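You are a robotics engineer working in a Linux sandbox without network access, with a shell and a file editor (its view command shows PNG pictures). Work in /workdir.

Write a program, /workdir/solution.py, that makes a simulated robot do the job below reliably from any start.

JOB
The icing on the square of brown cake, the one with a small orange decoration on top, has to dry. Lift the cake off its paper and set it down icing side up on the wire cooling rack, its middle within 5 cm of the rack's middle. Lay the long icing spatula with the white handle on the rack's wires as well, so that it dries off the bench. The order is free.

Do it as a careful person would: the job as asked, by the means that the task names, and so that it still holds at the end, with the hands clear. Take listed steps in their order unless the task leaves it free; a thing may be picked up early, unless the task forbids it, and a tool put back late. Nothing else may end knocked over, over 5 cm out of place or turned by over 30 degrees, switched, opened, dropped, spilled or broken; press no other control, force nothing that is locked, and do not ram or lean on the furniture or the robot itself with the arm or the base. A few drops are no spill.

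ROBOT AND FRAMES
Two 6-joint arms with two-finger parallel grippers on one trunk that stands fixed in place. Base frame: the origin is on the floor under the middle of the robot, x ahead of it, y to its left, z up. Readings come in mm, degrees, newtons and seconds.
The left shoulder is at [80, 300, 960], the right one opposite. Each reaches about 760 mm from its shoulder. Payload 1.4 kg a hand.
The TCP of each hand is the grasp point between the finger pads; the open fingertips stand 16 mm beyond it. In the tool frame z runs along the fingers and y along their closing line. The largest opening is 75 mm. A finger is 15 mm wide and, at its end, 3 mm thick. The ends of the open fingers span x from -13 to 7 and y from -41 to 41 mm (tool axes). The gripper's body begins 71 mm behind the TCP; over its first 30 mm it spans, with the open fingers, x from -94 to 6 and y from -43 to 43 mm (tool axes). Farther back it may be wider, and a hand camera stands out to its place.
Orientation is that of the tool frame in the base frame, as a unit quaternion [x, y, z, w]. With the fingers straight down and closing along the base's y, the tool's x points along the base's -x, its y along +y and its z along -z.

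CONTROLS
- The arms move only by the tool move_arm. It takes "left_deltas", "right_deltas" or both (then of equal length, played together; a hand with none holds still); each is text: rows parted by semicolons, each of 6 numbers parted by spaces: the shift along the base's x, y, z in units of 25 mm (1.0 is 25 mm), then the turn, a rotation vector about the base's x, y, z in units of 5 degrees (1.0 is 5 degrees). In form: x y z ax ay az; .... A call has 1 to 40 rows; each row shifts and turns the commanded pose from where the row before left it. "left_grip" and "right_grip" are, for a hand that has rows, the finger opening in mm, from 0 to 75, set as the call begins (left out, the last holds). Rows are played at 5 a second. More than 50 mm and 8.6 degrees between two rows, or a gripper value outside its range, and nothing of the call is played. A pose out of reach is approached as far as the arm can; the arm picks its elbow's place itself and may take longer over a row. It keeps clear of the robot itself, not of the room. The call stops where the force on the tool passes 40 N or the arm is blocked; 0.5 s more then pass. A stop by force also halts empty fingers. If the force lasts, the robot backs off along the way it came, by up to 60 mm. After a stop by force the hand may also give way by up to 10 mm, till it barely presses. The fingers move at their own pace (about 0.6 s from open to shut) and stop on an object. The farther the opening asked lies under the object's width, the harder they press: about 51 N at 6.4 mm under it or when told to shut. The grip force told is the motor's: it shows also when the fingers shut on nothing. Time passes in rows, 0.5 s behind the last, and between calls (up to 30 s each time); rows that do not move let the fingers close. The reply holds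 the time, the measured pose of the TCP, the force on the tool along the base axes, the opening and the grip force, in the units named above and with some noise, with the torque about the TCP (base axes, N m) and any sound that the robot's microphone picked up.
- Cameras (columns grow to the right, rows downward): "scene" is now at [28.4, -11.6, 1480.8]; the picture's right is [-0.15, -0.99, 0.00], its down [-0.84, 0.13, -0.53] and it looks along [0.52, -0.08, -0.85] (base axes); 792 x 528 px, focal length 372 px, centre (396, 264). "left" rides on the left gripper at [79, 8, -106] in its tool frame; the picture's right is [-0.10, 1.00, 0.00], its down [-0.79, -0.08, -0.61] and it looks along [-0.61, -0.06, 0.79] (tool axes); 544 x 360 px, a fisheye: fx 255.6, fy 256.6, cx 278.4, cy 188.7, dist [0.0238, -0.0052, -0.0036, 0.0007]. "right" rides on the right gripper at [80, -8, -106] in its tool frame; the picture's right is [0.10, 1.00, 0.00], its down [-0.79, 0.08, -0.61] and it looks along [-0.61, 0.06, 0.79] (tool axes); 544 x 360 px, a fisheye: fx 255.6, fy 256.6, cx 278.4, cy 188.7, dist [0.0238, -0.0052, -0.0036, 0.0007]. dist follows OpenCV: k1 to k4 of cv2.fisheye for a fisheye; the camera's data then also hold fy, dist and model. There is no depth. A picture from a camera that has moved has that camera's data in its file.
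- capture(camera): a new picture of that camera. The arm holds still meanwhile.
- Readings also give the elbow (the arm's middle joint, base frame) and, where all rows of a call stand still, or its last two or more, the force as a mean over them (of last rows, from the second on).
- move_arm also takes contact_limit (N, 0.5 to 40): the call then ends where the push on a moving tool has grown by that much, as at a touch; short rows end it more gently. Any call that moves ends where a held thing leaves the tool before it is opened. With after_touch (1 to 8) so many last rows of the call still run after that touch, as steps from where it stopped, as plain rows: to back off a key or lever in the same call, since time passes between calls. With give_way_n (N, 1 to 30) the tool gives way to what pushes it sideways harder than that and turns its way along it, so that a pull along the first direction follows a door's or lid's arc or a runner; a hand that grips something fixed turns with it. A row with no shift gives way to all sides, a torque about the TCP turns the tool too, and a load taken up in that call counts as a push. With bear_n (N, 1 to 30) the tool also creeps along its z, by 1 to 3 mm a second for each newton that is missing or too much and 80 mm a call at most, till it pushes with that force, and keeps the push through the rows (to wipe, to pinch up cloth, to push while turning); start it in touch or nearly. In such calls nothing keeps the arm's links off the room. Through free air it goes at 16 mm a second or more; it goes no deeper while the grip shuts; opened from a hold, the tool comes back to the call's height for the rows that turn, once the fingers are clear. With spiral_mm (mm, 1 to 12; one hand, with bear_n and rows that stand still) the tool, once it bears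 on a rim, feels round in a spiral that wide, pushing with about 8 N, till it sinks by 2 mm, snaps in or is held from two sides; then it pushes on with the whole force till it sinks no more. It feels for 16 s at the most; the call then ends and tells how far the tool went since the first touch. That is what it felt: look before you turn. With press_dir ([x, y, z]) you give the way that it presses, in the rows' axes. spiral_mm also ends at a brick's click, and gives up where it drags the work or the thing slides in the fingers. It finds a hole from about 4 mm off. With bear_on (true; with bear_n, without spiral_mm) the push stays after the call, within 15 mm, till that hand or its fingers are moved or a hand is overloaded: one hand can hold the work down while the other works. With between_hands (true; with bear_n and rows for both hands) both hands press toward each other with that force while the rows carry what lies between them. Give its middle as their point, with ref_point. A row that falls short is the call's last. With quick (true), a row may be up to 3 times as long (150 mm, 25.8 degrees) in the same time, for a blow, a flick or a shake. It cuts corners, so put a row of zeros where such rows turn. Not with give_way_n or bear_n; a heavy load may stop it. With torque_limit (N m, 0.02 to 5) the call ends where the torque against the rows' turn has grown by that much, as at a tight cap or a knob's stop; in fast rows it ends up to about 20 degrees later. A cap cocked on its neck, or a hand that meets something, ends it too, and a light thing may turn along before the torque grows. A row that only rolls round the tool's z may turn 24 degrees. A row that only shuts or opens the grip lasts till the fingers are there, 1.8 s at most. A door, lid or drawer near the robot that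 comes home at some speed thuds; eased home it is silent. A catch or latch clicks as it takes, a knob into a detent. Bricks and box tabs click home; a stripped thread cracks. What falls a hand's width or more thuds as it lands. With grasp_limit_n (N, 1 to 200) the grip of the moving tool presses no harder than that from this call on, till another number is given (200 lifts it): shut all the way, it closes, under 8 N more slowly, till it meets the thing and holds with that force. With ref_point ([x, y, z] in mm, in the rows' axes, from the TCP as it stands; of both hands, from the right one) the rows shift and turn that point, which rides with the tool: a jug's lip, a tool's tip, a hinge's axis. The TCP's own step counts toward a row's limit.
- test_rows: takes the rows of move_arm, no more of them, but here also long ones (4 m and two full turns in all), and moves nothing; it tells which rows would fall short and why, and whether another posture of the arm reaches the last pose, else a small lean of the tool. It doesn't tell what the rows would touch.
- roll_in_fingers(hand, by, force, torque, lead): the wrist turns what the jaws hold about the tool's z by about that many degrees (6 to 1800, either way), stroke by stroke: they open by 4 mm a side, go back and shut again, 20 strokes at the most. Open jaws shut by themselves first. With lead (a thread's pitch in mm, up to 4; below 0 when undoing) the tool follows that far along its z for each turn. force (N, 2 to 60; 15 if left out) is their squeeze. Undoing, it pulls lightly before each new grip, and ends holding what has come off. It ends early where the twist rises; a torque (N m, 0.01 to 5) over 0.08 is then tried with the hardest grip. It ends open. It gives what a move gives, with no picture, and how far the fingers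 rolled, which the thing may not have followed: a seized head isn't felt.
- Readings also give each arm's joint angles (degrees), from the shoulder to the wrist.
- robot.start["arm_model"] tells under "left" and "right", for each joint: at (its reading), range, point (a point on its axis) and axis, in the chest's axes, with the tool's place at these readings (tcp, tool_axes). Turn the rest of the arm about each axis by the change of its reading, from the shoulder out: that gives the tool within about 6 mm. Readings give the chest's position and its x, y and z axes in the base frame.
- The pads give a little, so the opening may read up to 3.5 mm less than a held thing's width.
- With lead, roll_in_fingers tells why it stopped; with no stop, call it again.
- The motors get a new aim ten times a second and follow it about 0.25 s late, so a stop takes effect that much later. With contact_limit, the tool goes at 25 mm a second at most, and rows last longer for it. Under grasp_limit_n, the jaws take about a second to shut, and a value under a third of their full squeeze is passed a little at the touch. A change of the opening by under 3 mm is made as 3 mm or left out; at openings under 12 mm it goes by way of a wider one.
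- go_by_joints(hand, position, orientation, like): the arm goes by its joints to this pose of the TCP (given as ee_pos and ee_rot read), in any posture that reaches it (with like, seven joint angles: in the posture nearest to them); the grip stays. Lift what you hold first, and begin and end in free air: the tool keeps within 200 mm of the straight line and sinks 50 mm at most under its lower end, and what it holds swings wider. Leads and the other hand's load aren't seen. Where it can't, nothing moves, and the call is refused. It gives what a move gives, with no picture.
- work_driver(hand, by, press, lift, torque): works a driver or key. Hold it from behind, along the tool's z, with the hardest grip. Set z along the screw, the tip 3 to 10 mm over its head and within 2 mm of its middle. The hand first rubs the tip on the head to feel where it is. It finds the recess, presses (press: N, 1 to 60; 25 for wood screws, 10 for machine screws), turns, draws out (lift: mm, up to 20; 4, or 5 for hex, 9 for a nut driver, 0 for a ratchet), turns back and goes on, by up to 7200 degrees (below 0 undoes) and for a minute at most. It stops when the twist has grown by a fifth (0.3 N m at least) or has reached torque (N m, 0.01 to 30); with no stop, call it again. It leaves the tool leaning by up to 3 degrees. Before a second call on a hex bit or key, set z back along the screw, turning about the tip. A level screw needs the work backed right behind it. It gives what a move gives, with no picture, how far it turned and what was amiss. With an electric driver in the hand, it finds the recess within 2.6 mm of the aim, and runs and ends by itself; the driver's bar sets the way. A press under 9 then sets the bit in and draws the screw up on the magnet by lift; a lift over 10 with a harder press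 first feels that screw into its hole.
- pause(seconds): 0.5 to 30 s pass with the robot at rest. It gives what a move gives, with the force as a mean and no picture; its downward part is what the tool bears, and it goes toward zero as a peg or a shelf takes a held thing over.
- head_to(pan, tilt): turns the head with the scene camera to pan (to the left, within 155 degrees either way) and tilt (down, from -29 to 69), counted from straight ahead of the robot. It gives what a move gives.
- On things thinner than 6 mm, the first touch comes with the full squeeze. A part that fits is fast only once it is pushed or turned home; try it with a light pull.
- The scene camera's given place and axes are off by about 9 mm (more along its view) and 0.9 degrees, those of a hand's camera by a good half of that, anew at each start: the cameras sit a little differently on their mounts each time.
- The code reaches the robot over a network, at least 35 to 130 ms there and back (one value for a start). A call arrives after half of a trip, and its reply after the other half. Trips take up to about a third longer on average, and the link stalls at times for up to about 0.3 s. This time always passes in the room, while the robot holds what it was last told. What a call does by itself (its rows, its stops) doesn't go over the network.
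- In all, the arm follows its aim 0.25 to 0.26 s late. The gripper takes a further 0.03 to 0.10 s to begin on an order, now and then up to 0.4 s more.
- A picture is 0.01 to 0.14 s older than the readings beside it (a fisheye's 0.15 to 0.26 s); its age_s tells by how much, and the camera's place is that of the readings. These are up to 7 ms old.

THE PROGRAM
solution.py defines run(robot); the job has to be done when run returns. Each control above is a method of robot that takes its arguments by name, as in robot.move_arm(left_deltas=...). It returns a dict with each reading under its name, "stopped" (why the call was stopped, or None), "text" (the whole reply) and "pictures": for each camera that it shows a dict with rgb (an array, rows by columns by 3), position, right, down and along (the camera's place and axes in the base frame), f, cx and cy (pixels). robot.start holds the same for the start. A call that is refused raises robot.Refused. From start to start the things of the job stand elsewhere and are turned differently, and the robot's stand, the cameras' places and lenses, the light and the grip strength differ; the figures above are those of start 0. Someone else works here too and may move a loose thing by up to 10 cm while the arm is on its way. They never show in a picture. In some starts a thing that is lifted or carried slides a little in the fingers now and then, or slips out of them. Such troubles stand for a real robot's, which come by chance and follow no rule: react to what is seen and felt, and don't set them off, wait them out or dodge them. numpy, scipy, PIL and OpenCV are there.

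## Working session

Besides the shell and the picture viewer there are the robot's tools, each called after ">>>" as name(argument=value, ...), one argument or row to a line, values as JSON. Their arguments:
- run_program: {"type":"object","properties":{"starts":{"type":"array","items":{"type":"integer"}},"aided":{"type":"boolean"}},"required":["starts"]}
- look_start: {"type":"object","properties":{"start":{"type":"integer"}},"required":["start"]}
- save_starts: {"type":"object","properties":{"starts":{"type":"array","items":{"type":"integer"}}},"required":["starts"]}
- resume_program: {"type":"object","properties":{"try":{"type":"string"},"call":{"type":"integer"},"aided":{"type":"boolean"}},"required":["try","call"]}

Start 0 reads:
time: 0.0
left_ee_pos: [307.0, 297.8, 885.0]
left_ee_rot: [0.004, 1.0, -0.002, 0.003]
left_force: [-0.1, -0.5, 0.2]
left_wrist_torque: [0.0, -0.04, -0.01]
left_grip_width: 75.1
left_grasp_force: 0.1
left_joint angles: [0.3, 7.9, 0.0, 118.2, 53.5, 89.7, -0.2]
left_elbow: [116.1, 300.1, 1221.1]
right_ee_pos: [307.9, -302.6, 884.9]
right_ee_rot: [0.001, 1.0, -0.003, 0.005]
right_force: [-0.6, 0.1, 0.3]
right_wrist_torque: [-0.02, 0.0, -0.04]
right_grip_width: 75.1
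right_grasp_force: 0.1
right_joint angles: [-0.3, 7.8, 0.0, 118.2, 53.3, 90.4, -0.2]
right_elbow: [116.1, -299.9, 1222.0]
chest position: [0.1, -0.1, 959.8]
chest axes: [[1.0, 0.0, 0.0], [0.0, 1.0, 0.0], [0.0, 0.0, 1.0]]
head pan, tilt: [-8.9, 58.2]
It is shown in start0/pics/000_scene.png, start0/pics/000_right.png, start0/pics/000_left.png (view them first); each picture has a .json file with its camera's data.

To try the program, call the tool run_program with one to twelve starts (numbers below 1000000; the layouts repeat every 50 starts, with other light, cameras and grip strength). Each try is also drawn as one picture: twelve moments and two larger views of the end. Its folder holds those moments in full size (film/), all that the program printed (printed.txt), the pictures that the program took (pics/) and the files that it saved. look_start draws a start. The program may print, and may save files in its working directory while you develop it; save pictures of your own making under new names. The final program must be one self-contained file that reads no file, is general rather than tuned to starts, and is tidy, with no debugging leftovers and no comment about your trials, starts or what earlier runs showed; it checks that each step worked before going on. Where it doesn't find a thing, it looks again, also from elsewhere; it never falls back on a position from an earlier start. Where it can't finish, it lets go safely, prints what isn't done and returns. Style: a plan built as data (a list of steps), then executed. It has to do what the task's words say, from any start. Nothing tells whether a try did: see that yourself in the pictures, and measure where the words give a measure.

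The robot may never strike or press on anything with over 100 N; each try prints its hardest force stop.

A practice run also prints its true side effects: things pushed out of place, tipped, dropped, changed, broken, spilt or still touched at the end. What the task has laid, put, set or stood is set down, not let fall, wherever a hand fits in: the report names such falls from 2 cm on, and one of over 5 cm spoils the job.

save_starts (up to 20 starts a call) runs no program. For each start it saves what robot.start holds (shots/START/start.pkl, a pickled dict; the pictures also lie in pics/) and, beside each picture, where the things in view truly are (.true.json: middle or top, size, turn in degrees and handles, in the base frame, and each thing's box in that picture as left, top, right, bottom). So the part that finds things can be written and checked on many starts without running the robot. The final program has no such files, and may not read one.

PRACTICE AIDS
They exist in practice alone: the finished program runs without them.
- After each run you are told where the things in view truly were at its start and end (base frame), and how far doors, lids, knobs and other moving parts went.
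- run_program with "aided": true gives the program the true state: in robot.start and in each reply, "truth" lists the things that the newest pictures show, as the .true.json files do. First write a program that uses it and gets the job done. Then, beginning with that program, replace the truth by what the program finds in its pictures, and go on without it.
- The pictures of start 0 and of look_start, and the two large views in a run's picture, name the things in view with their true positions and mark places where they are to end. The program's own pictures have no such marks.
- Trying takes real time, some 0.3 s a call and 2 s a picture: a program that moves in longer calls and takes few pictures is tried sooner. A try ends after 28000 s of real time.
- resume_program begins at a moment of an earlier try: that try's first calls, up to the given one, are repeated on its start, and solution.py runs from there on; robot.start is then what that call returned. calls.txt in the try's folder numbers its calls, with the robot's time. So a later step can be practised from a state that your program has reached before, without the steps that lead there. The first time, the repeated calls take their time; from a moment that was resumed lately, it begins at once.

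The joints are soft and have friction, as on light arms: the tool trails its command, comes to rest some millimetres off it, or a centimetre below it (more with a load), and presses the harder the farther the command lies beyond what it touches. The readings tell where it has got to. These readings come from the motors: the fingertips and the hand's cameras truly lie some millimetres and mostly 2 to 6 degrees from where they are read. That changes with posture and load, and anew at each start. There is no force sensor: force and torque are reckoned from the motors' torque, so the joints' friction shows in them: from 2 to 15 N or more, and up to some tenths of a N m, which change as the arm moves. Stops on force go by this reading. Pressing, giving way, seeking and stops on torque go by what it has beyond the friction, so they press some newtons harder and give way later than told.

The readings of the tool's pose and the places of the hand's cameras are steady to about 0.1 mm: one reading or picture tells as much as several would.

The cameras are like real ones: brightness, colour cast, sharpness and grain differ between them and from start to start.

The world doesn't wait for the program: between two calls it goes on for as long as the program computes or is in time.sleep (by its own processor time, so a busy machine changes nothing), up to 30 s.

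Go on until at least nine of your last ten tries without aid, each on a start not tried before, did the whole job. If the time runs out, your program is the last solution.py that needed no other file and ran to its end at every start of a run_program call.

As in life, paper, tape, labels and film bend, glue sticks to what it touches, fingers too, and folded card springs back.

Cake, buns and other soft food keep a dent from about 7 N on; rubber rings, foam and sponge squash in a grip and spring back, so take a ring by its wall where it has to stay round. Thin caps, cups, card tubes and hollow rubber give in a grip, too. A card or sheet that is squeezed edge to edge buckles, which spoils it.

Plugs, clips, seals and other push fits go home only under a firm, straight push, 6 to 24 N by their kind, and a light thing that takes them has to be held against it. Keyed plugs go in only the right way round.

```bash
cd /workdir; ls -laR . | head -50; cat start0/pics/*.json; nproc; free -g; python3 -c "import cv2, numpy, scipy; print(cv2.__version__, numpy.__version__, scipy.__version__)"; pip list 2>/dev/null
```

```text
.:
total 16
drwxr-xr-x  4 agent agent 4096 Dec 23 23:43 .
drwxr-xr-x 22 root  root  4096 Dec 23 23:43 ..
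drwxr-xr-x  2 agent agent 4096 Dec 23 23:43 pics
drwxr-xr-x  3 agent agent 4096 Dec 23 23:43 start0

./pics:
total 8
drwxr-xr-x 2 agent agent 4096 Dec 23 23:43 .
drwxr-xr-x 4 agent agent 4096 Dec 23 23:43 ..

./start0:
total 12
drwxr-xr-x 3 agent agent 4096 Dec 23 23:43 .
drwxr-xr-x 4 agent agent 4096 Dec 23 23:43 ..
drwxr-xr-x 2 agent agent 4096 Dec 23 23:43 pics

./start0/pics:
total 1236
drwxr-xr-x 2 agent agent   4096 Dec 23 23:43 .
drwxr-xr-x 3 agent agent   4096 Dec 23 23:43 ..
-rw-r--r-- 1 agent agent    273 Jan  1  1970 000_left.json
-rw-r--r-- 1 agent agent 308647 Jan  1  1970 000_left.png
-rw-r--r-- 1 agent agent    274 Jan  1  1970 000_right.json
-rw-r--r-- 1 agent agent 291526 Jan  1  1970 000_right.png
-rw-r--r-- 1 agent agent    193 Jan  1  1970 000_scene.json
-rw-r--r-- 1 agent agent 637950 Jan  1  1970 000_scene.png
{"position": [227.7, 306.3, 990.6], "right": [0.1051, 0.9944, -0.0055], "down": [0.7814, -0.0792, 0.619], "along": [0.6152, -0.0693, -0.7854], "f": 255.6, "cx": 278.4, "cy": 188.7, "fy": 256.6, "dist": [0.0238, -0.0052, -0.0036, 0.0007], "model": "fisheye", "age_s": 0.209}{"position": [227.5, -309.0, 990.8], "right": [-0.0968, 0.9953, -0.0098], "down": [0.7795, 0.0819, 0.6211], "along": [0.6189, 0.0525, -0.7837], "f": 255.6, "cx": 278.4, "cy": 188.7, "fy": 256.6, "dist": [0.0238, -0.0052, -0.0036, 0.0007], "model": "fisheye", "age_s": 0.212}{"position": [28.4, -11.6, 1480.8], "right": [-0.1541, -0.9881, 0.0], "down": [-0.84, 0.131, -0.5265], "along": [0.5203, -0.0811, -0.8501], "f": 371.7, "cx": 396.0, "cy": 264.0, "age_s": 0.046}2
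               total        used        free      shared  buff/cache   available
Mem:               3           0           3           0           0           3
Swap:              0           0           0
4.12.0 2.3.5 1.16.1
```

View /workdir/start0/pics/000_scene.png

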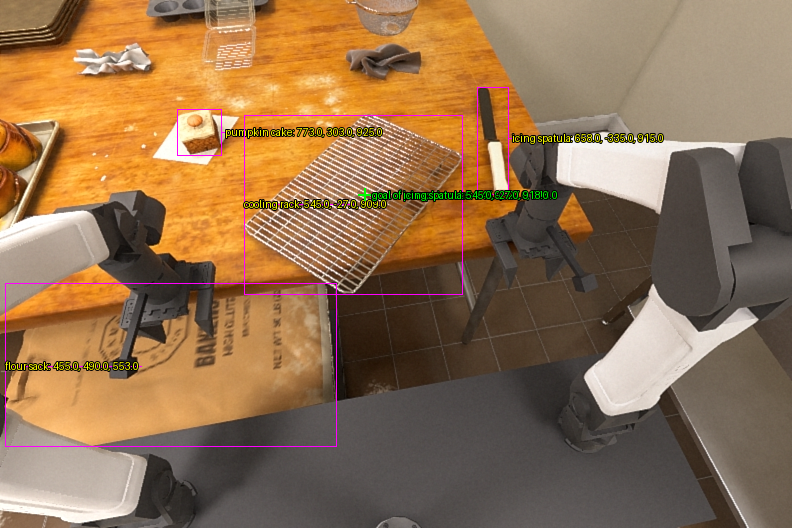

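View /workdir/start0/pics/000_right.png

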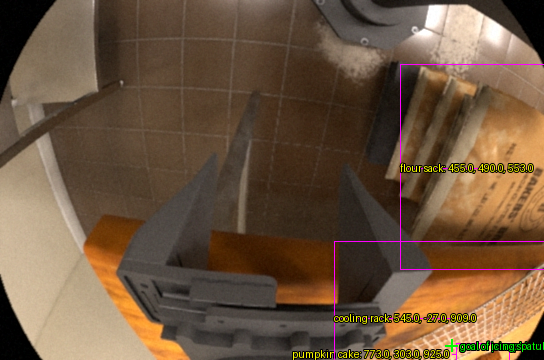

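View /workdir/start0/pics/000_left.png

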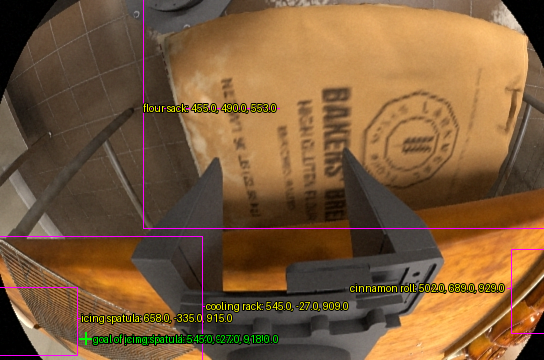

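>>> save_starts(
  starts=[0,1,2,3,4,5,6,7,8,9,10,11,12,13,14,15,16,17,18,19],
)

```text
shots/0: start.pkl, pics/000_scene.true.json, pics/000_right.true.json, pics/000_left.true.json
shots/1: start.pkl, pics/000_scene.true.json, pics/000_right.true.json, pics/000_left.true.json
shots/2: start.pkl, pics/000_scene.true.json, pics/000_right.true.json, pics/000_left.true.json
shots/3: start.pkl, pics/000_scene.true.json, pics/000_right.true.json, pics/000_left.true.json
shots/4: start.pkl, pics/000_scene.true.json, pics/000_right.true.json, pics/000_left.true.json
shots/5: start.pkl, pics/000_scene.true.json, pics/000_right.true.json, pics/000_left.true.json
shots/6: start.pkl, pics/000_scene.true.json, pics/000_right.true.json, pics/000_left.true.json
shots/7: start.pkl, pics/000_scene.true.json, pics/000_right.true.json, pics/000_left.true.json
shots/8: start.pkl, pics/000_scene.true.json, pics/000_right.true.json, pics/000_left.true.json
shots/9: start.pkl, pics/000_scene.true.json, pics/000_right.true.json, pics/000_left.true.json
shots/10: start.pkl, pics/000_scene.true.json, pics/000_right.true.json, pics/000_left.true.json
shots/11: start.pkl, pics/000_scene.true.json, pics/000_right.true.json, pics/000_left.true.json
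shots/12: start.pkl, pics/000_scene.true.json, pics/000_right.true.json, pics/000_left.true.json
shots/13: start.pkl, pics/000_scene.true.json, pics/000_right.true.json, pics/000_left.true.json
shots/14: start.pkl, pics/000_scene.true.json, pics/000_right.true.json, pics/000_left.true.json
shots/15: start.pkl, pics/000_scene.true.json, pics/000_right.true.json, pics/000_left.true.json
shots/16: start.pkl, pics/000_scene.true.json, pics/000_right.true.json, pics/000_left.true.json
shots/17: start.pkl, pics/000_scene.true.json, pics/000_right.true.json, pics/000_left.true.json
shots/18: start.pkl, pics/000_scene.true.json, pics/000_right.true.json, pics/000_left.true.json
shots/19: start.pkl, pics/000_scene.true.json, pics/000_right.true.json, pics/000_left.true.json
```

```bash
cd /workdir; ls shots/0 shots/0/pics; cat shots/0/pics/000_scene.true.json; python3 -c "
import pickle
d=pickle.load(open('shots/0/start.pkl','rb'))
for k,v in d.items():
    if k=='pictures':
        for c,p in v.items(): print(c,{a:(b if a!='rgb' else b.shape) for a,b in p.items()})
    else: print(k,repr(v))
"
```

```text
shots/0:
pics
start.pkl

shots/0/pics:
000_left.json
000_left.png
000_left.true.json
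000_right.json
000_right.png
000_right.true.json
000_scene.json
000_scene.png
000_scene.true.json
{"time_s": 0.0, "things": [{"name": "pumpkin cake", "centre": [773.0, 303.0, 925.0], "corners": [[819.0, 277.0, 941.0], [806.0, 343.0, 941.0], [728.0, 328.0, 940.0], [740.0, 263.0, 940.0]], "top_z": 963.0, "box": [177, 109, 221, 155]}, {"name": "cooling rack", "top": [545.0, -27.0, 918.0], "size": [380.0, 240.0], "yaw": 136.0}, {"name": "icing spatula", "centre": [658.0, -335.0, 915.0], "size": [331.0, 29.0, 30.0], "yaw": -10.0, "tilt": 4, "foot_top_z": [887.0, 943.0], "box": [477, 87, 508, 194]}, {"name": "cooling rack", "centre": [545.0, -27.0, 909.0], "size": [400.0, 260.0, 18.0], "yaw": 136.0, "tilt": 0, "foot_top_z": [900.0, 918.0], "box": [244, 115, 462, 294]}, {"name": "flour sack", "centre": [455.0, 490.0, 553.0], "size": [762.0, 485.0, 134.0], "yaw": -90.0, "tilt": 0, "foot_top_z": [486.0, 620.0], "box": [5, 283, 336, 446]}, {"name": "cinnamon roll", "centre": [502.0, 689.0, 929.0], "corners": [[563.0, 712.0, 925.0], [479.0, 743.0, 911.0], [450.0, 646.0, 925.0], [540.0, 638.0, 903.0]], "top_z": 969.0}]}stopped None
text 'time: 0.0\nleft_ee_pos: [307.0, 297.8, 885.0]\nleft_ee_rot: [0.004, 1.0, -0.002, 0.003]\nleft_force: [-0.1, -0.5, 0.2]\nleft_wrist_torque: [0.0, -0.04, -0.01]\nleft_grip_width: 75.1\nleft_grasp_force: 0.1\nleft_joint angles: [0.3, 7.9, 0.0, 118.2, 53.5, 89.7, -0.2]\nleft_elbow: [116.1, 300.1, 1221.1]\nright_ee_pos: [307.9, -302.6, 884.9]\nright_ee_rot: [0.001, 1.0, -0.003, 0.005]\nright_force: [-0.6, 0.1, 0.3]\nright_wrist_torque: [-0.02, 0.0, -0.04]\nright_grip_width: 75.1\nright_grasp_force: 0.1\nright_joint angles: [-0.3, 7.8, 0.0, 118.2, 53.3, 90.4, -0.2]\nright_elbow: [116.1, -299.9, 1222.0]\nchest position: [0.1, -0.1, 959.8]\nchest axes: [[1.0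, 0.0, 0.0], [0.0, 1.0, 0.0], [0.0, 0.0, 1.0]]\nhead pan, tilt: [-8.9, 58.2]'
time 0.0
left_ee_pos [307.0, 297.8, 885.0]
left_ee_rot [0.004, 1.0, -0.002, 0.003]
left_force [-0.1, -0.5, 0.2]
left_wrist_torque [0.0, -0.04, -0.01]
left_grip_width 75.1
left_grasp_force 0.1
left_joint angles [0.3, 7.9, 0.0, 118.2, 53.5, 89.7, -0.2]
left_elbow [116.1, 300.1, 1221.1]
right_ee_pos [307.9, -302.6, 884.9]
right_ee_rot [0.001, 1.0, -0.003, 0.005]
right_force [-0.6, 0.1, 0.3]
right_wrist_torque [-0.02, 0.0, -0.04]
right_grip_width 75.1
right_grasp_force 0.1
right_joint angles [-0.3, 7.8, 0.0, 118.2, 53.3, 90.4, -0.2]
right_elbow [116.1, -299.9, 1222.0]
chest position [0.1, -0.1, 959.8]
chest axes [[1.0, 0.0, 0.0], [0.0, 1.0, 0.0], [0.0, 0.0, 1.0]]
head pan, tilt [-8.9, 58.2]
scene {'position': array([  28.4,  -11.6, 1480.8]), 'right': array([-0.1541, -0.9881,  0.    ]), 'down': array([-0.84  ,  0.131 , -0.5265]), 'along': array([ 0.5203, -0.0811, -0.8501]), 'f': 371.7, 'cx': 396.0, 'cy': 264.0, 'age_s': 0.046, 'rgb': (528, 792, 3)}
right {'position': array([ 227.5, -309. ,  990.8]), 'right': array([-0.0968,  0.9953, -0.0098]), 'down': array([0.7795, 0.0819, 0.6211]), 'along': array([ 0.6189,  0.0525, -0.7837]), 'f': 255.6, 'cx': 278.4, 'cy': 188.7, 'fy': 256.6, 'dist': array([ 0.0238, -0.0052, -0.0036,  0.0007]), 'model': 'fisheye', 'age_s': 0.212, 'rgb': (360, 544, 3)}
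left {'position': array([227.7, 306.3, 990.6]), 'right': array([ 0.1051,  0.9944, -0.0055]), 'down': array([ 0.7814, -0.0792,  0.619 ]), 'along': array([ 0.6152, -0.0693, -0.7854]), 'f': 255.6, 'cx': 278.4, 'cy': 188.7, 'fy': 256.6, 'dist': array([ 0.0238, -0.0052, -0.0036,  0.0007]), 'model': 'fisheye', 'age_s': 0.209, 'rgb': (360, 544, 3)}
arm_model {'left': {'at': [0.29, 7.9, 0.0, 118.19, 53.54, 89.71, -0.16], 'range': [[-148.0, 173.0], [-88.0, 118.0], [0.0, 0.0], [2.0, 175.0], [-88.0, 88.0], [2.0, 178.0], [-118.0, 118.0]], 'point': [[60.0, 300.0, -40.9], [80.0, 299.9, 0.0], [80.0, 299.9, 0.0], [116.3, 299.7, 261.5], [349.6, 298.5, 165.6], [389.6, 298.4, 91.9], [350.3, 298.4, 56.4]], 'axis': [[0.0, 0.0, -1.0], [0.005, 1.0, 0.0], [0.0, 0.0, 0.0], [0.005, 1.0, 0.0], [0.005, 1.0, 0.0], [1.0, -0.005, 0.0065], [-0.0064, 0.0052, 1.0]], 'slides': [False, False, False, False, False, False, False], 'tcp': [307.1, 298.0, -74.9], 'tool_axes': [[-1.0, 0.0078, -0.0065], [0.0078, 1.0, -0.0051], [0.0064, -0.0052, -1.0]]}, 'right': {'at': [-0.27, 7.85, 0.0, 118.23, 53.29, 90.43, -0.21], 'range': [[-148.0, 173.0], [-88.0, 118.0], [0.0, 0.0], [2.0, 175.0], [-88.0, 88.0], [2.0, 178.0], [-118.0, 118.0]], 'point': [[60.0, -300.0, -40.9], [80.0, -300.1, 0.0], [80.0, -300.1, 0.0], [116.1, -300.2, 261.5], [349.4, -301.3, 165.7], [389.7, -301.6, 92.2], [350.6, -301.6, 56.4]], 'axis': [[0.0, 0.0, 1.0], [0.0047, 1.0, 0.0], [0.0, 0.0, 0.0], [0.0047, 1.0, 0.0], [0.0047, 1.0, 0.0], [-0.9999, 0.0047, -0.011], [0.0109, -0.0075, -0.9999]], 'slides': [False, False, False, False, False, False, False], 'tcp': [308.0, -302.6, -75.0], 'tool_axes': [[-0.9999, 0.001, -0.0109], [0.0011, 1.0, -0.0075], [0.0109, -0.0075, -0.9999]]}}
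```

>>> save_starts(
  starts=[20,21,22,23,24,25,26,27,28,29,30,31,32,33,34],
)

```text
shots/20: start.pkl, pics/000_scene.true.json, pics/000_right.true.json, pics/000_left.true.json
shots/21: start.pkl, pics/000_scene.true.json, pics/000_right.true.json, pics/000_left.true.json
shots/22: start.pkl, pics/000_scene.true.json, pics/000_right.true.json, pics/000_left.true.json
shots/23: start.pkl, pics/000_scene.true.json, pics/000_right.true.json, pics/000_left.true.json
shots/24: start.pkl, pics/000_scene.true.json, pics/000_right.true.json, pics/000_left.true.json
shots/25: start.pkl, pics/000_scene.true.json, pics/000_right.true.json, pics/000_left.true.json
shots/26: start.pkl, pics/000_scene.true.json, pics/000_right.true.json, pics/000_left.true.json
shots/27: start.pkl, pics/000_scene.true.json, pics/000_right.true.json, pics/000_left.true.json
shots/28: start.pkl, pics/000_scene.true.json, pics/000_right.true.json, pics/000_left.true.json
shots/29: start.pkl, pics/000_scene.true.json, pics/000_right.true.json, pics/000_left.true.json
shots/30: start.pkl, pics/000_scene.true.json, pics/000_right.true.json, pics/000_left.true.json
shots/31: start.pkl, pics/000_scene.true.json, pics/000_right.true.json, pics/000_left.true.json
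shots/32: start.pkl, pics/000_scene.true.json, pics/000_right.true.json, pics/000_left.true.json
shots/33: start.pkl, pics/000_scene.true.json, pics/000_right.true.json, pics/000_left.true.json
shots/34: start.pkl, pics/000_scene.true.json, pics/000_right.true.json, pics/000_left.true.json
```

```bash
cd /workdir; mkdir -p dev; cat > dev/list.py <<'E'
import json,pickle,glob,os,numpy as np
from PIL import Image
ss=sorted(int(s) for s in os.listdir('shots'))
for s in ss:
    d=pickle.load(open(f'shots/{s}/start.pkl','rb'))
    t=json.load(open(f'shots/{s}/pics/000_scene.true.json'))['things']
    o=f"{s} head {d['head pan, tilt']} ch {d['chest position']} L {d['left_ee_pos']}"
    print(o)
    for x in t:
        if x['name']=='pumpkin cake':
            c=np.array(x['corners']); e=np.roll(c,-1,0)-c
            print('   cake',x['centre'],x['top_z'],np.round(np.linalg.norm(e,axis=1)),round(np.degrees(np.arctan2(e[0,1],e[0,0]))))
        elif x['name'] in('cooling rack','icing spatula'):
            if 'centre' in x: print('  ',x['name'],x['centre'],x['size'],x['yaw'],x['tilt'],x['foot_top_z'])
    print('   ',[x['name'] for x in t if x['name'] not in ('pumpkin cake','cooling rack','icing spatula')])
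for k in range(0,len(ss),6):
    W=Image.new('RGB',(792*2,528*3))
    for i,s in enumerate(ss[k:k+6]):
        d=pickle.load(open(f'shots/{s}/start.pkl','rb'))
        W.paste(Image.fromarray(d['pictures']['scene']['rgb']),(792*(i%2),528*(i//2)))
    W.save(f'dev/m{k//6}.png')
E
python3 dev/list.py
```

```text
0 head [-8.9, 58.2] ch [0.1, -0.1, 959.8] L [307.0, 297.8, 885.0]
   cake [773.0, 303.0, 925.0] 963.0 [67. 79. 66. 80.] 101
   icing spatula [658.0, -335.0, 915.0] [331.0, 29.0, 30.0] -10.0 4 [887.0, 943.0]
   cooling rack [545.0, -27.0, 909.0] [400.0, 260.0, 18.0] 136.0 0 [900.0, 918.0]
    ['flour sack', 'cinnamon roll']
1 head [-14.5, 39.3] ch [-0.0, 0.1, 959.9] L [306.0, 299.7, 884.3]
   cake [773.0, 303.0, 925.0] 963.0 [67. 79. 66. 80.] 101
   icing spatula [657.0, -327.0, 915.0] [331.0, 29.0, 30.0] -2.0 4 [887.0, 943.0]
   cooling rack [605.0, -112.0, 909.0] [400.0, 260.0, 18.0] -168.0 0 [900.0, 918.0]
    ['flour sack', 'cinnamon roll']
2 head [-7.9, 52.6] ch [0.0, 0.0, 960.0] L [305.5, 298.9, 885.1]
   cake [773.0, 353.0, 925.0] 963.0 [67. 79. 66. 80.] 101
   icing spatula [511.0, -319.0, 915.0] [331.0, 29.0, 30.0] -39.0 4 [887.0, 943.0]
   cooling rack [608.0, 91.0, 909.0] [400.0, 260.0, 18.0] -171.0 0 [900.0, 918.0]
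    ['flour sack']
3 head [-13.1, 59.4] ch [0.2, -0.1, 960.0] L [306.8, 300.8, 884.7]
   cake [773.0, 303.0, 925.0] 963.0 [67. 79. 66. 80.] 101
   icing spatula [588.0, -313.0, 915.0] [331.0, 29.0, 30.0] -31.0 4 [887.0, 943.0]
   cooling rack [566.0, 18.0, 909.0] [400.0, 260.0, 18.0] 178.0 0 [900.0, 918.0]
    ['flour sack', 'cinnamon roll']
4 head [-1.5, 52.9] ch [-0.1, -0.0, 960.2] L [307.5, 299.1, 884.7]
   cake [773.0, 303.0, 925.0] 963.0 [67. 79. 66. 80.] 101
   icing spatula [602.0, -289.0, 915.0] [331.0, 29.0, 30.0] -42.0 4 [887.0, 943.0]
   cooling rack [576.0, 32.0, 909.0] [400.0, 260.0, 18.0] -171.0 0 [900.0, 918.0]
    ['flour sack', 'cinnamon roll']
5 head [2.8, 49.2] ch [0.2, 0.1, 960.0] L [306.4, 301.0, 1032.9]
   cake [723.0, 353.0, 925.0] 963.0 [67. 79. 66. 80.] 101
   icing spatula [576.0, -240.0, 915.0] [331.0, 29.0, 30.0] 22.0 4 [887.0, 943.0]
   cooling rack [614.0, 43.0, 909.0] [400.0, 260.0, 18.0] 0.0 0 [900.0, 918.0]
    []
6 head [0.1, 45.6] ch [0.0, -0.1, 959.9] L [305.9, 300.1, 884.5]
   cake [773.0, 353.0, 925.0] 963.0 [67. 79. 66. 80.] 101
   icing spatula [570.0, -346.0, 915.0] [331.0, 29.0, 30.0] -1.0 4 [887.0, 943.0]
   cooling rack [666.0, -46.0, 909.0] [400.0, 260.0, 18.0] 118.0 0 [900.0, 918.0]
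    ['flour sack']
7 head [7.2, 50.6] ch [-0.1, 0.0, 960.0] L [306.8, 297.1, 1033.0]
   cake [723.0, 353.0, 925.0] 963.0 [67. 79. 66. 80.] 101
   icing spatula [675.0, -257.0, 915.0] [331.0, 29.0, 30.0] -38.0 4 [887.0, 943.0]
   cooling rack [621.0, 52.0, 909.0] [400.0, 260.0, 18.0] 19.0 0 [900.0, 918.0]
    []
8 head [1.1, 39.5] ch [0.0, 0.1, 959.9] L [302.8, 298.1, 891.0]
   cake [773.0, 403.0, 925.0] 963.0 [67. 79. 66. 80.] 101
   icing spatula [552.0, -288.0, 915.0] [331.0, 29.0, 30.0] -20.0 4 [887.0, 943.0]
   cooling rack [621.0, 49.0, 909.0] [400.0, 260.0, 18.0] 110.0 0 [900.0, 918.0]
    []
9 head [8.8, 50.3] ch [-0.0, -0.3, 959.7] L [306.6, 302.4, 884.5]
   cake [773.0, 303.0, 925.0] 963.0 [67. 79. 66. 80.] 101
   icing spatula [675.0, -153.0, 915.0] [331.0, 29.0, 30.0] 6.0 4 [887.0, 943.0]
   cooling rack [580.0, 30.0, 909.0] [400.0, 260.0, 18.0] 0.0 0 [900.0, 918.0]
    ['flour sack', 'cinnamon roll']
10 head [-14.9, 43.4] ch [0.1, -0.1, 960.1] L [307.0, 300.4, 884.5]
   cake [773.0, 303.0, 925.0] 963.0 [67. 79. 66. 80.] 101
   icing spatula [523.0, -325.0, 915.0] [331.0, 29.0, 30.0] 2.0 5 [886.0, 944.0]
   cooling rack [650.0, -12.0, 909.0] [400.0, 260.0, 18.0] 15.0 0 [900.0, 918.0]
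    ['flour sack', 'icing crumb', 'cinnamon roll']
11 head [4.9, 46.6] ch [-0.2, 0.2, 960.0] L [305.7, 298.0, 885.5]
   cake [773.0, 353.0, 925.0] 963.0 [67. 79. 66. 80.] 101
   icing spatula [679.0, -306.0, 915.0] [331.0, 29.0, 30.0] -31.0 4 [887.0, 943.0]
   cooling rack [580.0, -25.0, 909.0] [400.0, 260.0, 18.0] -168.0 0 [900.0, 918.0]
    ['flour sack']
12 head [-9.4, 53.8] ch [0.0, 0.0, 960.1] L [306.5, 299.6, 885.5]
   cake [773.0, 303.0, 925.0] 963.0 [67. 79. 66. 80.] 101
   icing spatula [703.0, -386.0, 915.0] [331.0, 29.0, 30.0] 3.0 4 [887.0, 943.0]
   cooling rack [601.0, -95.0, 909.0] [400.0, 260.0, 18.0] 119.0 0 [900.0, 918.0]
    ['flour sack', 'icing crumb', 'cinnamon roll']
13 head [-17.1, 44.3] ch [0.1, 0.1, 959.9] L [303.7, 297.7, 885.4]
   cake [773.0, 253.0, 925.0] 963.0 [67. 79. 66. 80.] 101
   icing spatula [608.0, -339.0, 915.0] [331.0, 29.0, 30.0] 5.0 4 [887.0, 943.0]
   cooling rack [528.0, -100.0, 909.0] [400.0, 260.0, 18.0] -178.0 0 [900.0, 918.0]
    ['flour sack', 'cinnamon roll']
14 head [-1.3, 45.3] ch [-0.2, -0.2, 959.7] L [302.7, 300.0, 890.9]
   cake [773.0, 353.0, 925.0] 963.0 [67. 79. 66. 80.] 101
   icing spatula [679.0, -295.0, 915.0] [331.0, 29.0, 30.0] 17.0 4 [887.0, 943.0]
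   cooling rack [687.0, 109.0, 909.0] [400.0, 260.0, 18.0] 11.0 0 [900.0, 918.0]
    ['flour sack']
15 head [-4.3, 47.3] ch [0.2, 0.1, 960.2] L [304.9, 302.4, 884.3]
   cake [773.0, 203.0, 925.0] 963.0 [67. 79. 66. 80.] 101
   icing spatula [570.0, -402.0, 915.0] [331.0, 29.0, 30.0] -3.0 4 [887.0, 943.0]
   cooling rack [663.0, -167.0, 909.0] [400.0, 260.0, 18.0] 165.0 0 [900.0, 918.0]
    ['cinnamon roll', 'flour sack']
16 head [7.8, 55.5] ch [-0.1, -0.1, 959.7] L [306.1, 302.3, 1033.2]
   cake [723.0, 353.0, 925.0] 963.0 [67. 79. 66. 80.] 101
   icing spatula [606.0, -258.0, 915.0] [331.0, 29.0, 30.0] -7.0 4 [887.0, 943.0]
   cooling rack [578.0, 15.0, 909.0] [400.0, 260.0, 18.0] -90.0 0 [900.0, 918.0]
    []
17 head [-8.7, 57.1] ch [-0.0, -0.1, 960.2] L [288.8, 376.4, 888.4]
   cake [723.0, 353.0, 925.0] 963.0 [67. 79. 66. 80.] 101
   icing spatula [586.0, -312.0, 915.0] [331.0, 29.0, 30.0] 18.0 4 [887.0, 943.0]
    ['flour sack', 'cinnamon roll', 'paper square']
18 head [-7.8, 47.6] ch [-0.0, 0.0, 960.0] L [306.6, 298.9, 885.2]
   cake [773.0, 303.0, 925.0] 963.0 [67. 79. 66. 80.] 101
   icing spatula [600.0, -303.0, 915.0] [331.0, 29.0, 30.0] 2.0 4 [887.0, 943.0]
   cooling rack [622.0, 0.0, 909.0] [400.0, 260.0, 18.0] 150.0 0 [900.0, 918.0]
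    ['flour sack', 'cinnamon roll']
19 head [-8.6, 58.3] ch [-0.1, -0.1, 959.9] L [304.7, 302.4, 884.6]
   cake [773.0, 303.0, 925.0] 963.0 [67. 79. 66. 80.] 101
   icing spatula [619.0, -330.0, 915.0] [331.0, 29.0, 30.0] -10.0 4 [887.0, 943.0]
   cooling rack [627.0, -11.0, 909.0] [400.0, 260.0, 18.0] 5.0 0 [900.0, 918.0]
    ['flour sack', 'cinnamon roll']
20 head [-5.2, 56.3] ch [0.1, -0.1, 959.9] L [306.5, 297.4, 884.7]
   cake [773.0, 353.0, 925.0] 963.0 [67. 79. 66. 80.] 101
   icing spatula [604.0, -271.0, 915.0] [331.0, 29.0, 30.0] -43.0 4 [887.0, 943.0]
   cooling rack [656.0, 60.0, 909.0] [400.0, 260.0, 18.0] -161.0 0 [900.0, 918.0]
    ['flour sack']
21 head [-1.3, 55.1] ch [-0.2, -0.1, 960.1] L [305.4, 298.2, 886.5]
   cake [773.0, 353.0, 925.0] 963.0 [67. 79. 66. 80.] 101
   icing spatula [695.0, -302.0, 915.0] [331.0, 29.0, 30.0] -42.0 4 [887.0, 943.0]
   cooling rack [617.0, 84.0, 909.0] [400.0, 260.0, 18.0] -17.0 0 [900.0, 918.0]
    ['flour sack']
22 head [-3.6, 50.4] ch [0.0, -0.1, 960.1] L [308.6, 299.9, 885.4]
   cake [773.0, 303.0, 925.0] 963.0 [67. 79. 66. 80.] 101
   icing spatula [599.0, -329.0, 915.0] [331.0, 29.0, 30.0] 3.0 4 [887.0, 943.0]
   cooling rack [596.0, -16.0, 909.0] [400.0, 260.0, 18.0] -93.0 0 [900.0, 918.0]
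    ['flour sack', 'cinnamon roll']
23 head [12.2, 47.6] ch [0.1, -0.0, 960.1] L [306.2, 300.4, 885.5]
   cake [773.0, 303.0, 925.0] 963.0 [67. 79. 66. 80.] 101
   icing spatula [504.0, -208.0, 915.0] [331.0, 29.0, 30.0] 16.0 5 [885.0, 945.0]
   cooling rack [527.0, 30.0, 909.0] [400.0, 260.0, 18.0] 0.0 0 [900.0, 918.0]
    ['flour sack', 'cinnamon roll']
24 head [-4.4, 47.0] ch [-0.0, 0.0, 960.1] L [307.0, 300.5, 885.3]
   cake [773.0, 303.0, 925.0] 963.0 [67. 79. 66. 80.] 101
   icing spatula [657.0, -295.0, 915.0] [331.0, 29.0, 30.0] -2.0 4 [887.0, 943.0]
   cooling rack [562.0, -51.0, 909.0] [400.0, 260.0, 18.0] -100.0 0 [900.0, 918.0]
    ['flour sack', 'icing crumb', 'cinnamon roll']
25 head [-8.6, 44.7] ch [0.1, -0.2, 959.9] L [306.0, 302.3, 884.3]
   cake [773.0, 253.0, 925.0] 963.0 [67. 79. 66. 80.] 101
   icing spatula [657.0, -370.0, 915.0] [331.0, 29.0, 30.0] -2.0 4 [887.0, 943.0]
   cooling rack [613.0, -83.0, 909.0] [400.0, 260.0, 18.0] 133.0 0 [900.0, 918.0]
    ['flour sack', 'cinnamon roll', 'icing crumb']
26 head [3.1, 48.0] ch [0.2, 0.0, 960.1] L [306.5, 298.2, 1033.1]
   cake [723.0, 353.0, 925.0] 963.0 [67. 79. 66. 80.] 101
   icing spatula [456.0, -288.0, 915.0] [331.0, 29.0, 30.0] -23.0 5 [886.0, 945.0]
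   cooling rack [542.0, 57.0, 909.0] [400.0, 260.0, 18.0] -27.0 0 [900.0, 918.0]
    []
27 head [-14.9, 45.2] ch [0.0, -0.0, 960.0] L [306.0, 300.0, 885.0]
   cake [773.0, 303.0, 925.0] 963.0 [67. 79. 66. 80.] 101
   icing spatula [408.0, -333.0, 915.0] [331.0, 29.0, 30.0] -100.0 4 [887.0, 943.0]
   cooling rack [619.0, -11.0, 909.0] [400.0, 260.0, 18.0] 94.0 0 [900.0, 918.0]
    ['flour sack', 'cinnamon roll']
28 head [-11.8, 50.9] ch [0.2, 0.0, 960.0] L [307.2, 299.4, 884.5]
   cake [773.0, 303.0, 925.0] 963.0 [67. 79. 66. 80.] 101
   icing spatula [592.0, -348.0, 915.0] [331.0, 29.0, 30.0] -14.0 4 [887.0, 943.0]
   cooling rack [610.0, -16.0, 909.0] [400.0, 260.0, 18.0] 132.0 0 [900.0, 918.0]
    ['flour sack', 'icing crumb', 'cinnamon roll']
29 head [-0.2, 42.7] ch [-0.1, 0.1, 960.0] L [306.9, 302.8, 1033.1]
   cake [723.0, 353.0, 925.0] 963.0 [67. 79. 66. 80.] 101
   icing spatula [610.0, -274.0, 915.0] [331.0, 29.0, 30.0] 25.0 4 [887.0, 943.0]
    ['paper square']
30 head [2.6, 53.7] ch [-0.0, 0.0, 960.0] L [305.5, 298.7, 1032.7]
   cake [723.0, 353.0, 925.0] 963.0 [67. 79. 66. 80.] 101
   icing spatula [530.0, -268.0, 915.0] [331.0, 29.0, 30.0] -11.0 4 [887.0, 943.0]
   cooling rack [561.0, 11.0, 909.0] [400.0, 260.0, 18.0] -85.0 0 [900.0, 918.0]
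    []
31 head [2.9, 39.4] ch [0.1, -0.1, 960.0] L [306.8, 302.4, 884.7]
   cake [773.0, 403.0, 925.0] 963.0 [67. 79. 66. 80.] 101
   icing spatula [583.0, -228.0, 915.0] [331.0, 29.0, 30.0] -8.0 4 [887.0, 943.0]
   cooling rack [667.0, 81.0, 909.0] [400.0, 260.0, 18.0] -114.0 0 [900.0, 918.0]
    []
32 head [10.4, 49.5] ch [-0.1, 0.1, 959.9] L [306.0, 302.4, 1032.3]
   cake [723.0, 353.0, 925.0] 963.0 [67. 79. 66. 80.] 101
   icing spatula [559.0, -263.0, 915.0] [331.0, 29.0, 30.0] -26.0 4 [887.0, 943.0]
   cooling rack [502.0, 96.0, 909.0] [400.0, 260.0, 18.0] 16.0 0 [900.0, 918.0]
    ['paper square']
33 head [-12.5, 44.9] ch [0.1, 0.0, 959.9] L [302.2, 298.3, 887.7]
   cake [773.0, 303.0, 925.0] 963.0 [67. 79. 66. 80.] 101
   icing spatula [632.0, -378.0, 915.0] [331.0, 29.0, 30.0] -15.0 4 [887.0, 943.0]
   cooling rack [572.0, -88.0, 909.0] [400.0, 260.0, 18.0] -2.0 0 [900.0, 918.0]
    ['flour sack', 'cinnamon roll']
34 head [5.5, 40.8] ch [0.1, 0.2, 960.0] L [308.9, 300.0, 884.5]
   cake [773.0, 303.0, 925.0] 963.0 [67. 79. 66. 80.] 101
   icing spatula [665.0, -316.0, 915.0] [331.0, 29.0, 30.0] 3.0 4 [887.0, 943.0]
   cooling rack [666.0, -102.0, 909.0] [400.0, 260.0, 18.0] -171.0 0 [900.0, 918.0]
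    ['flour sack', 'cinnamon roll']
```

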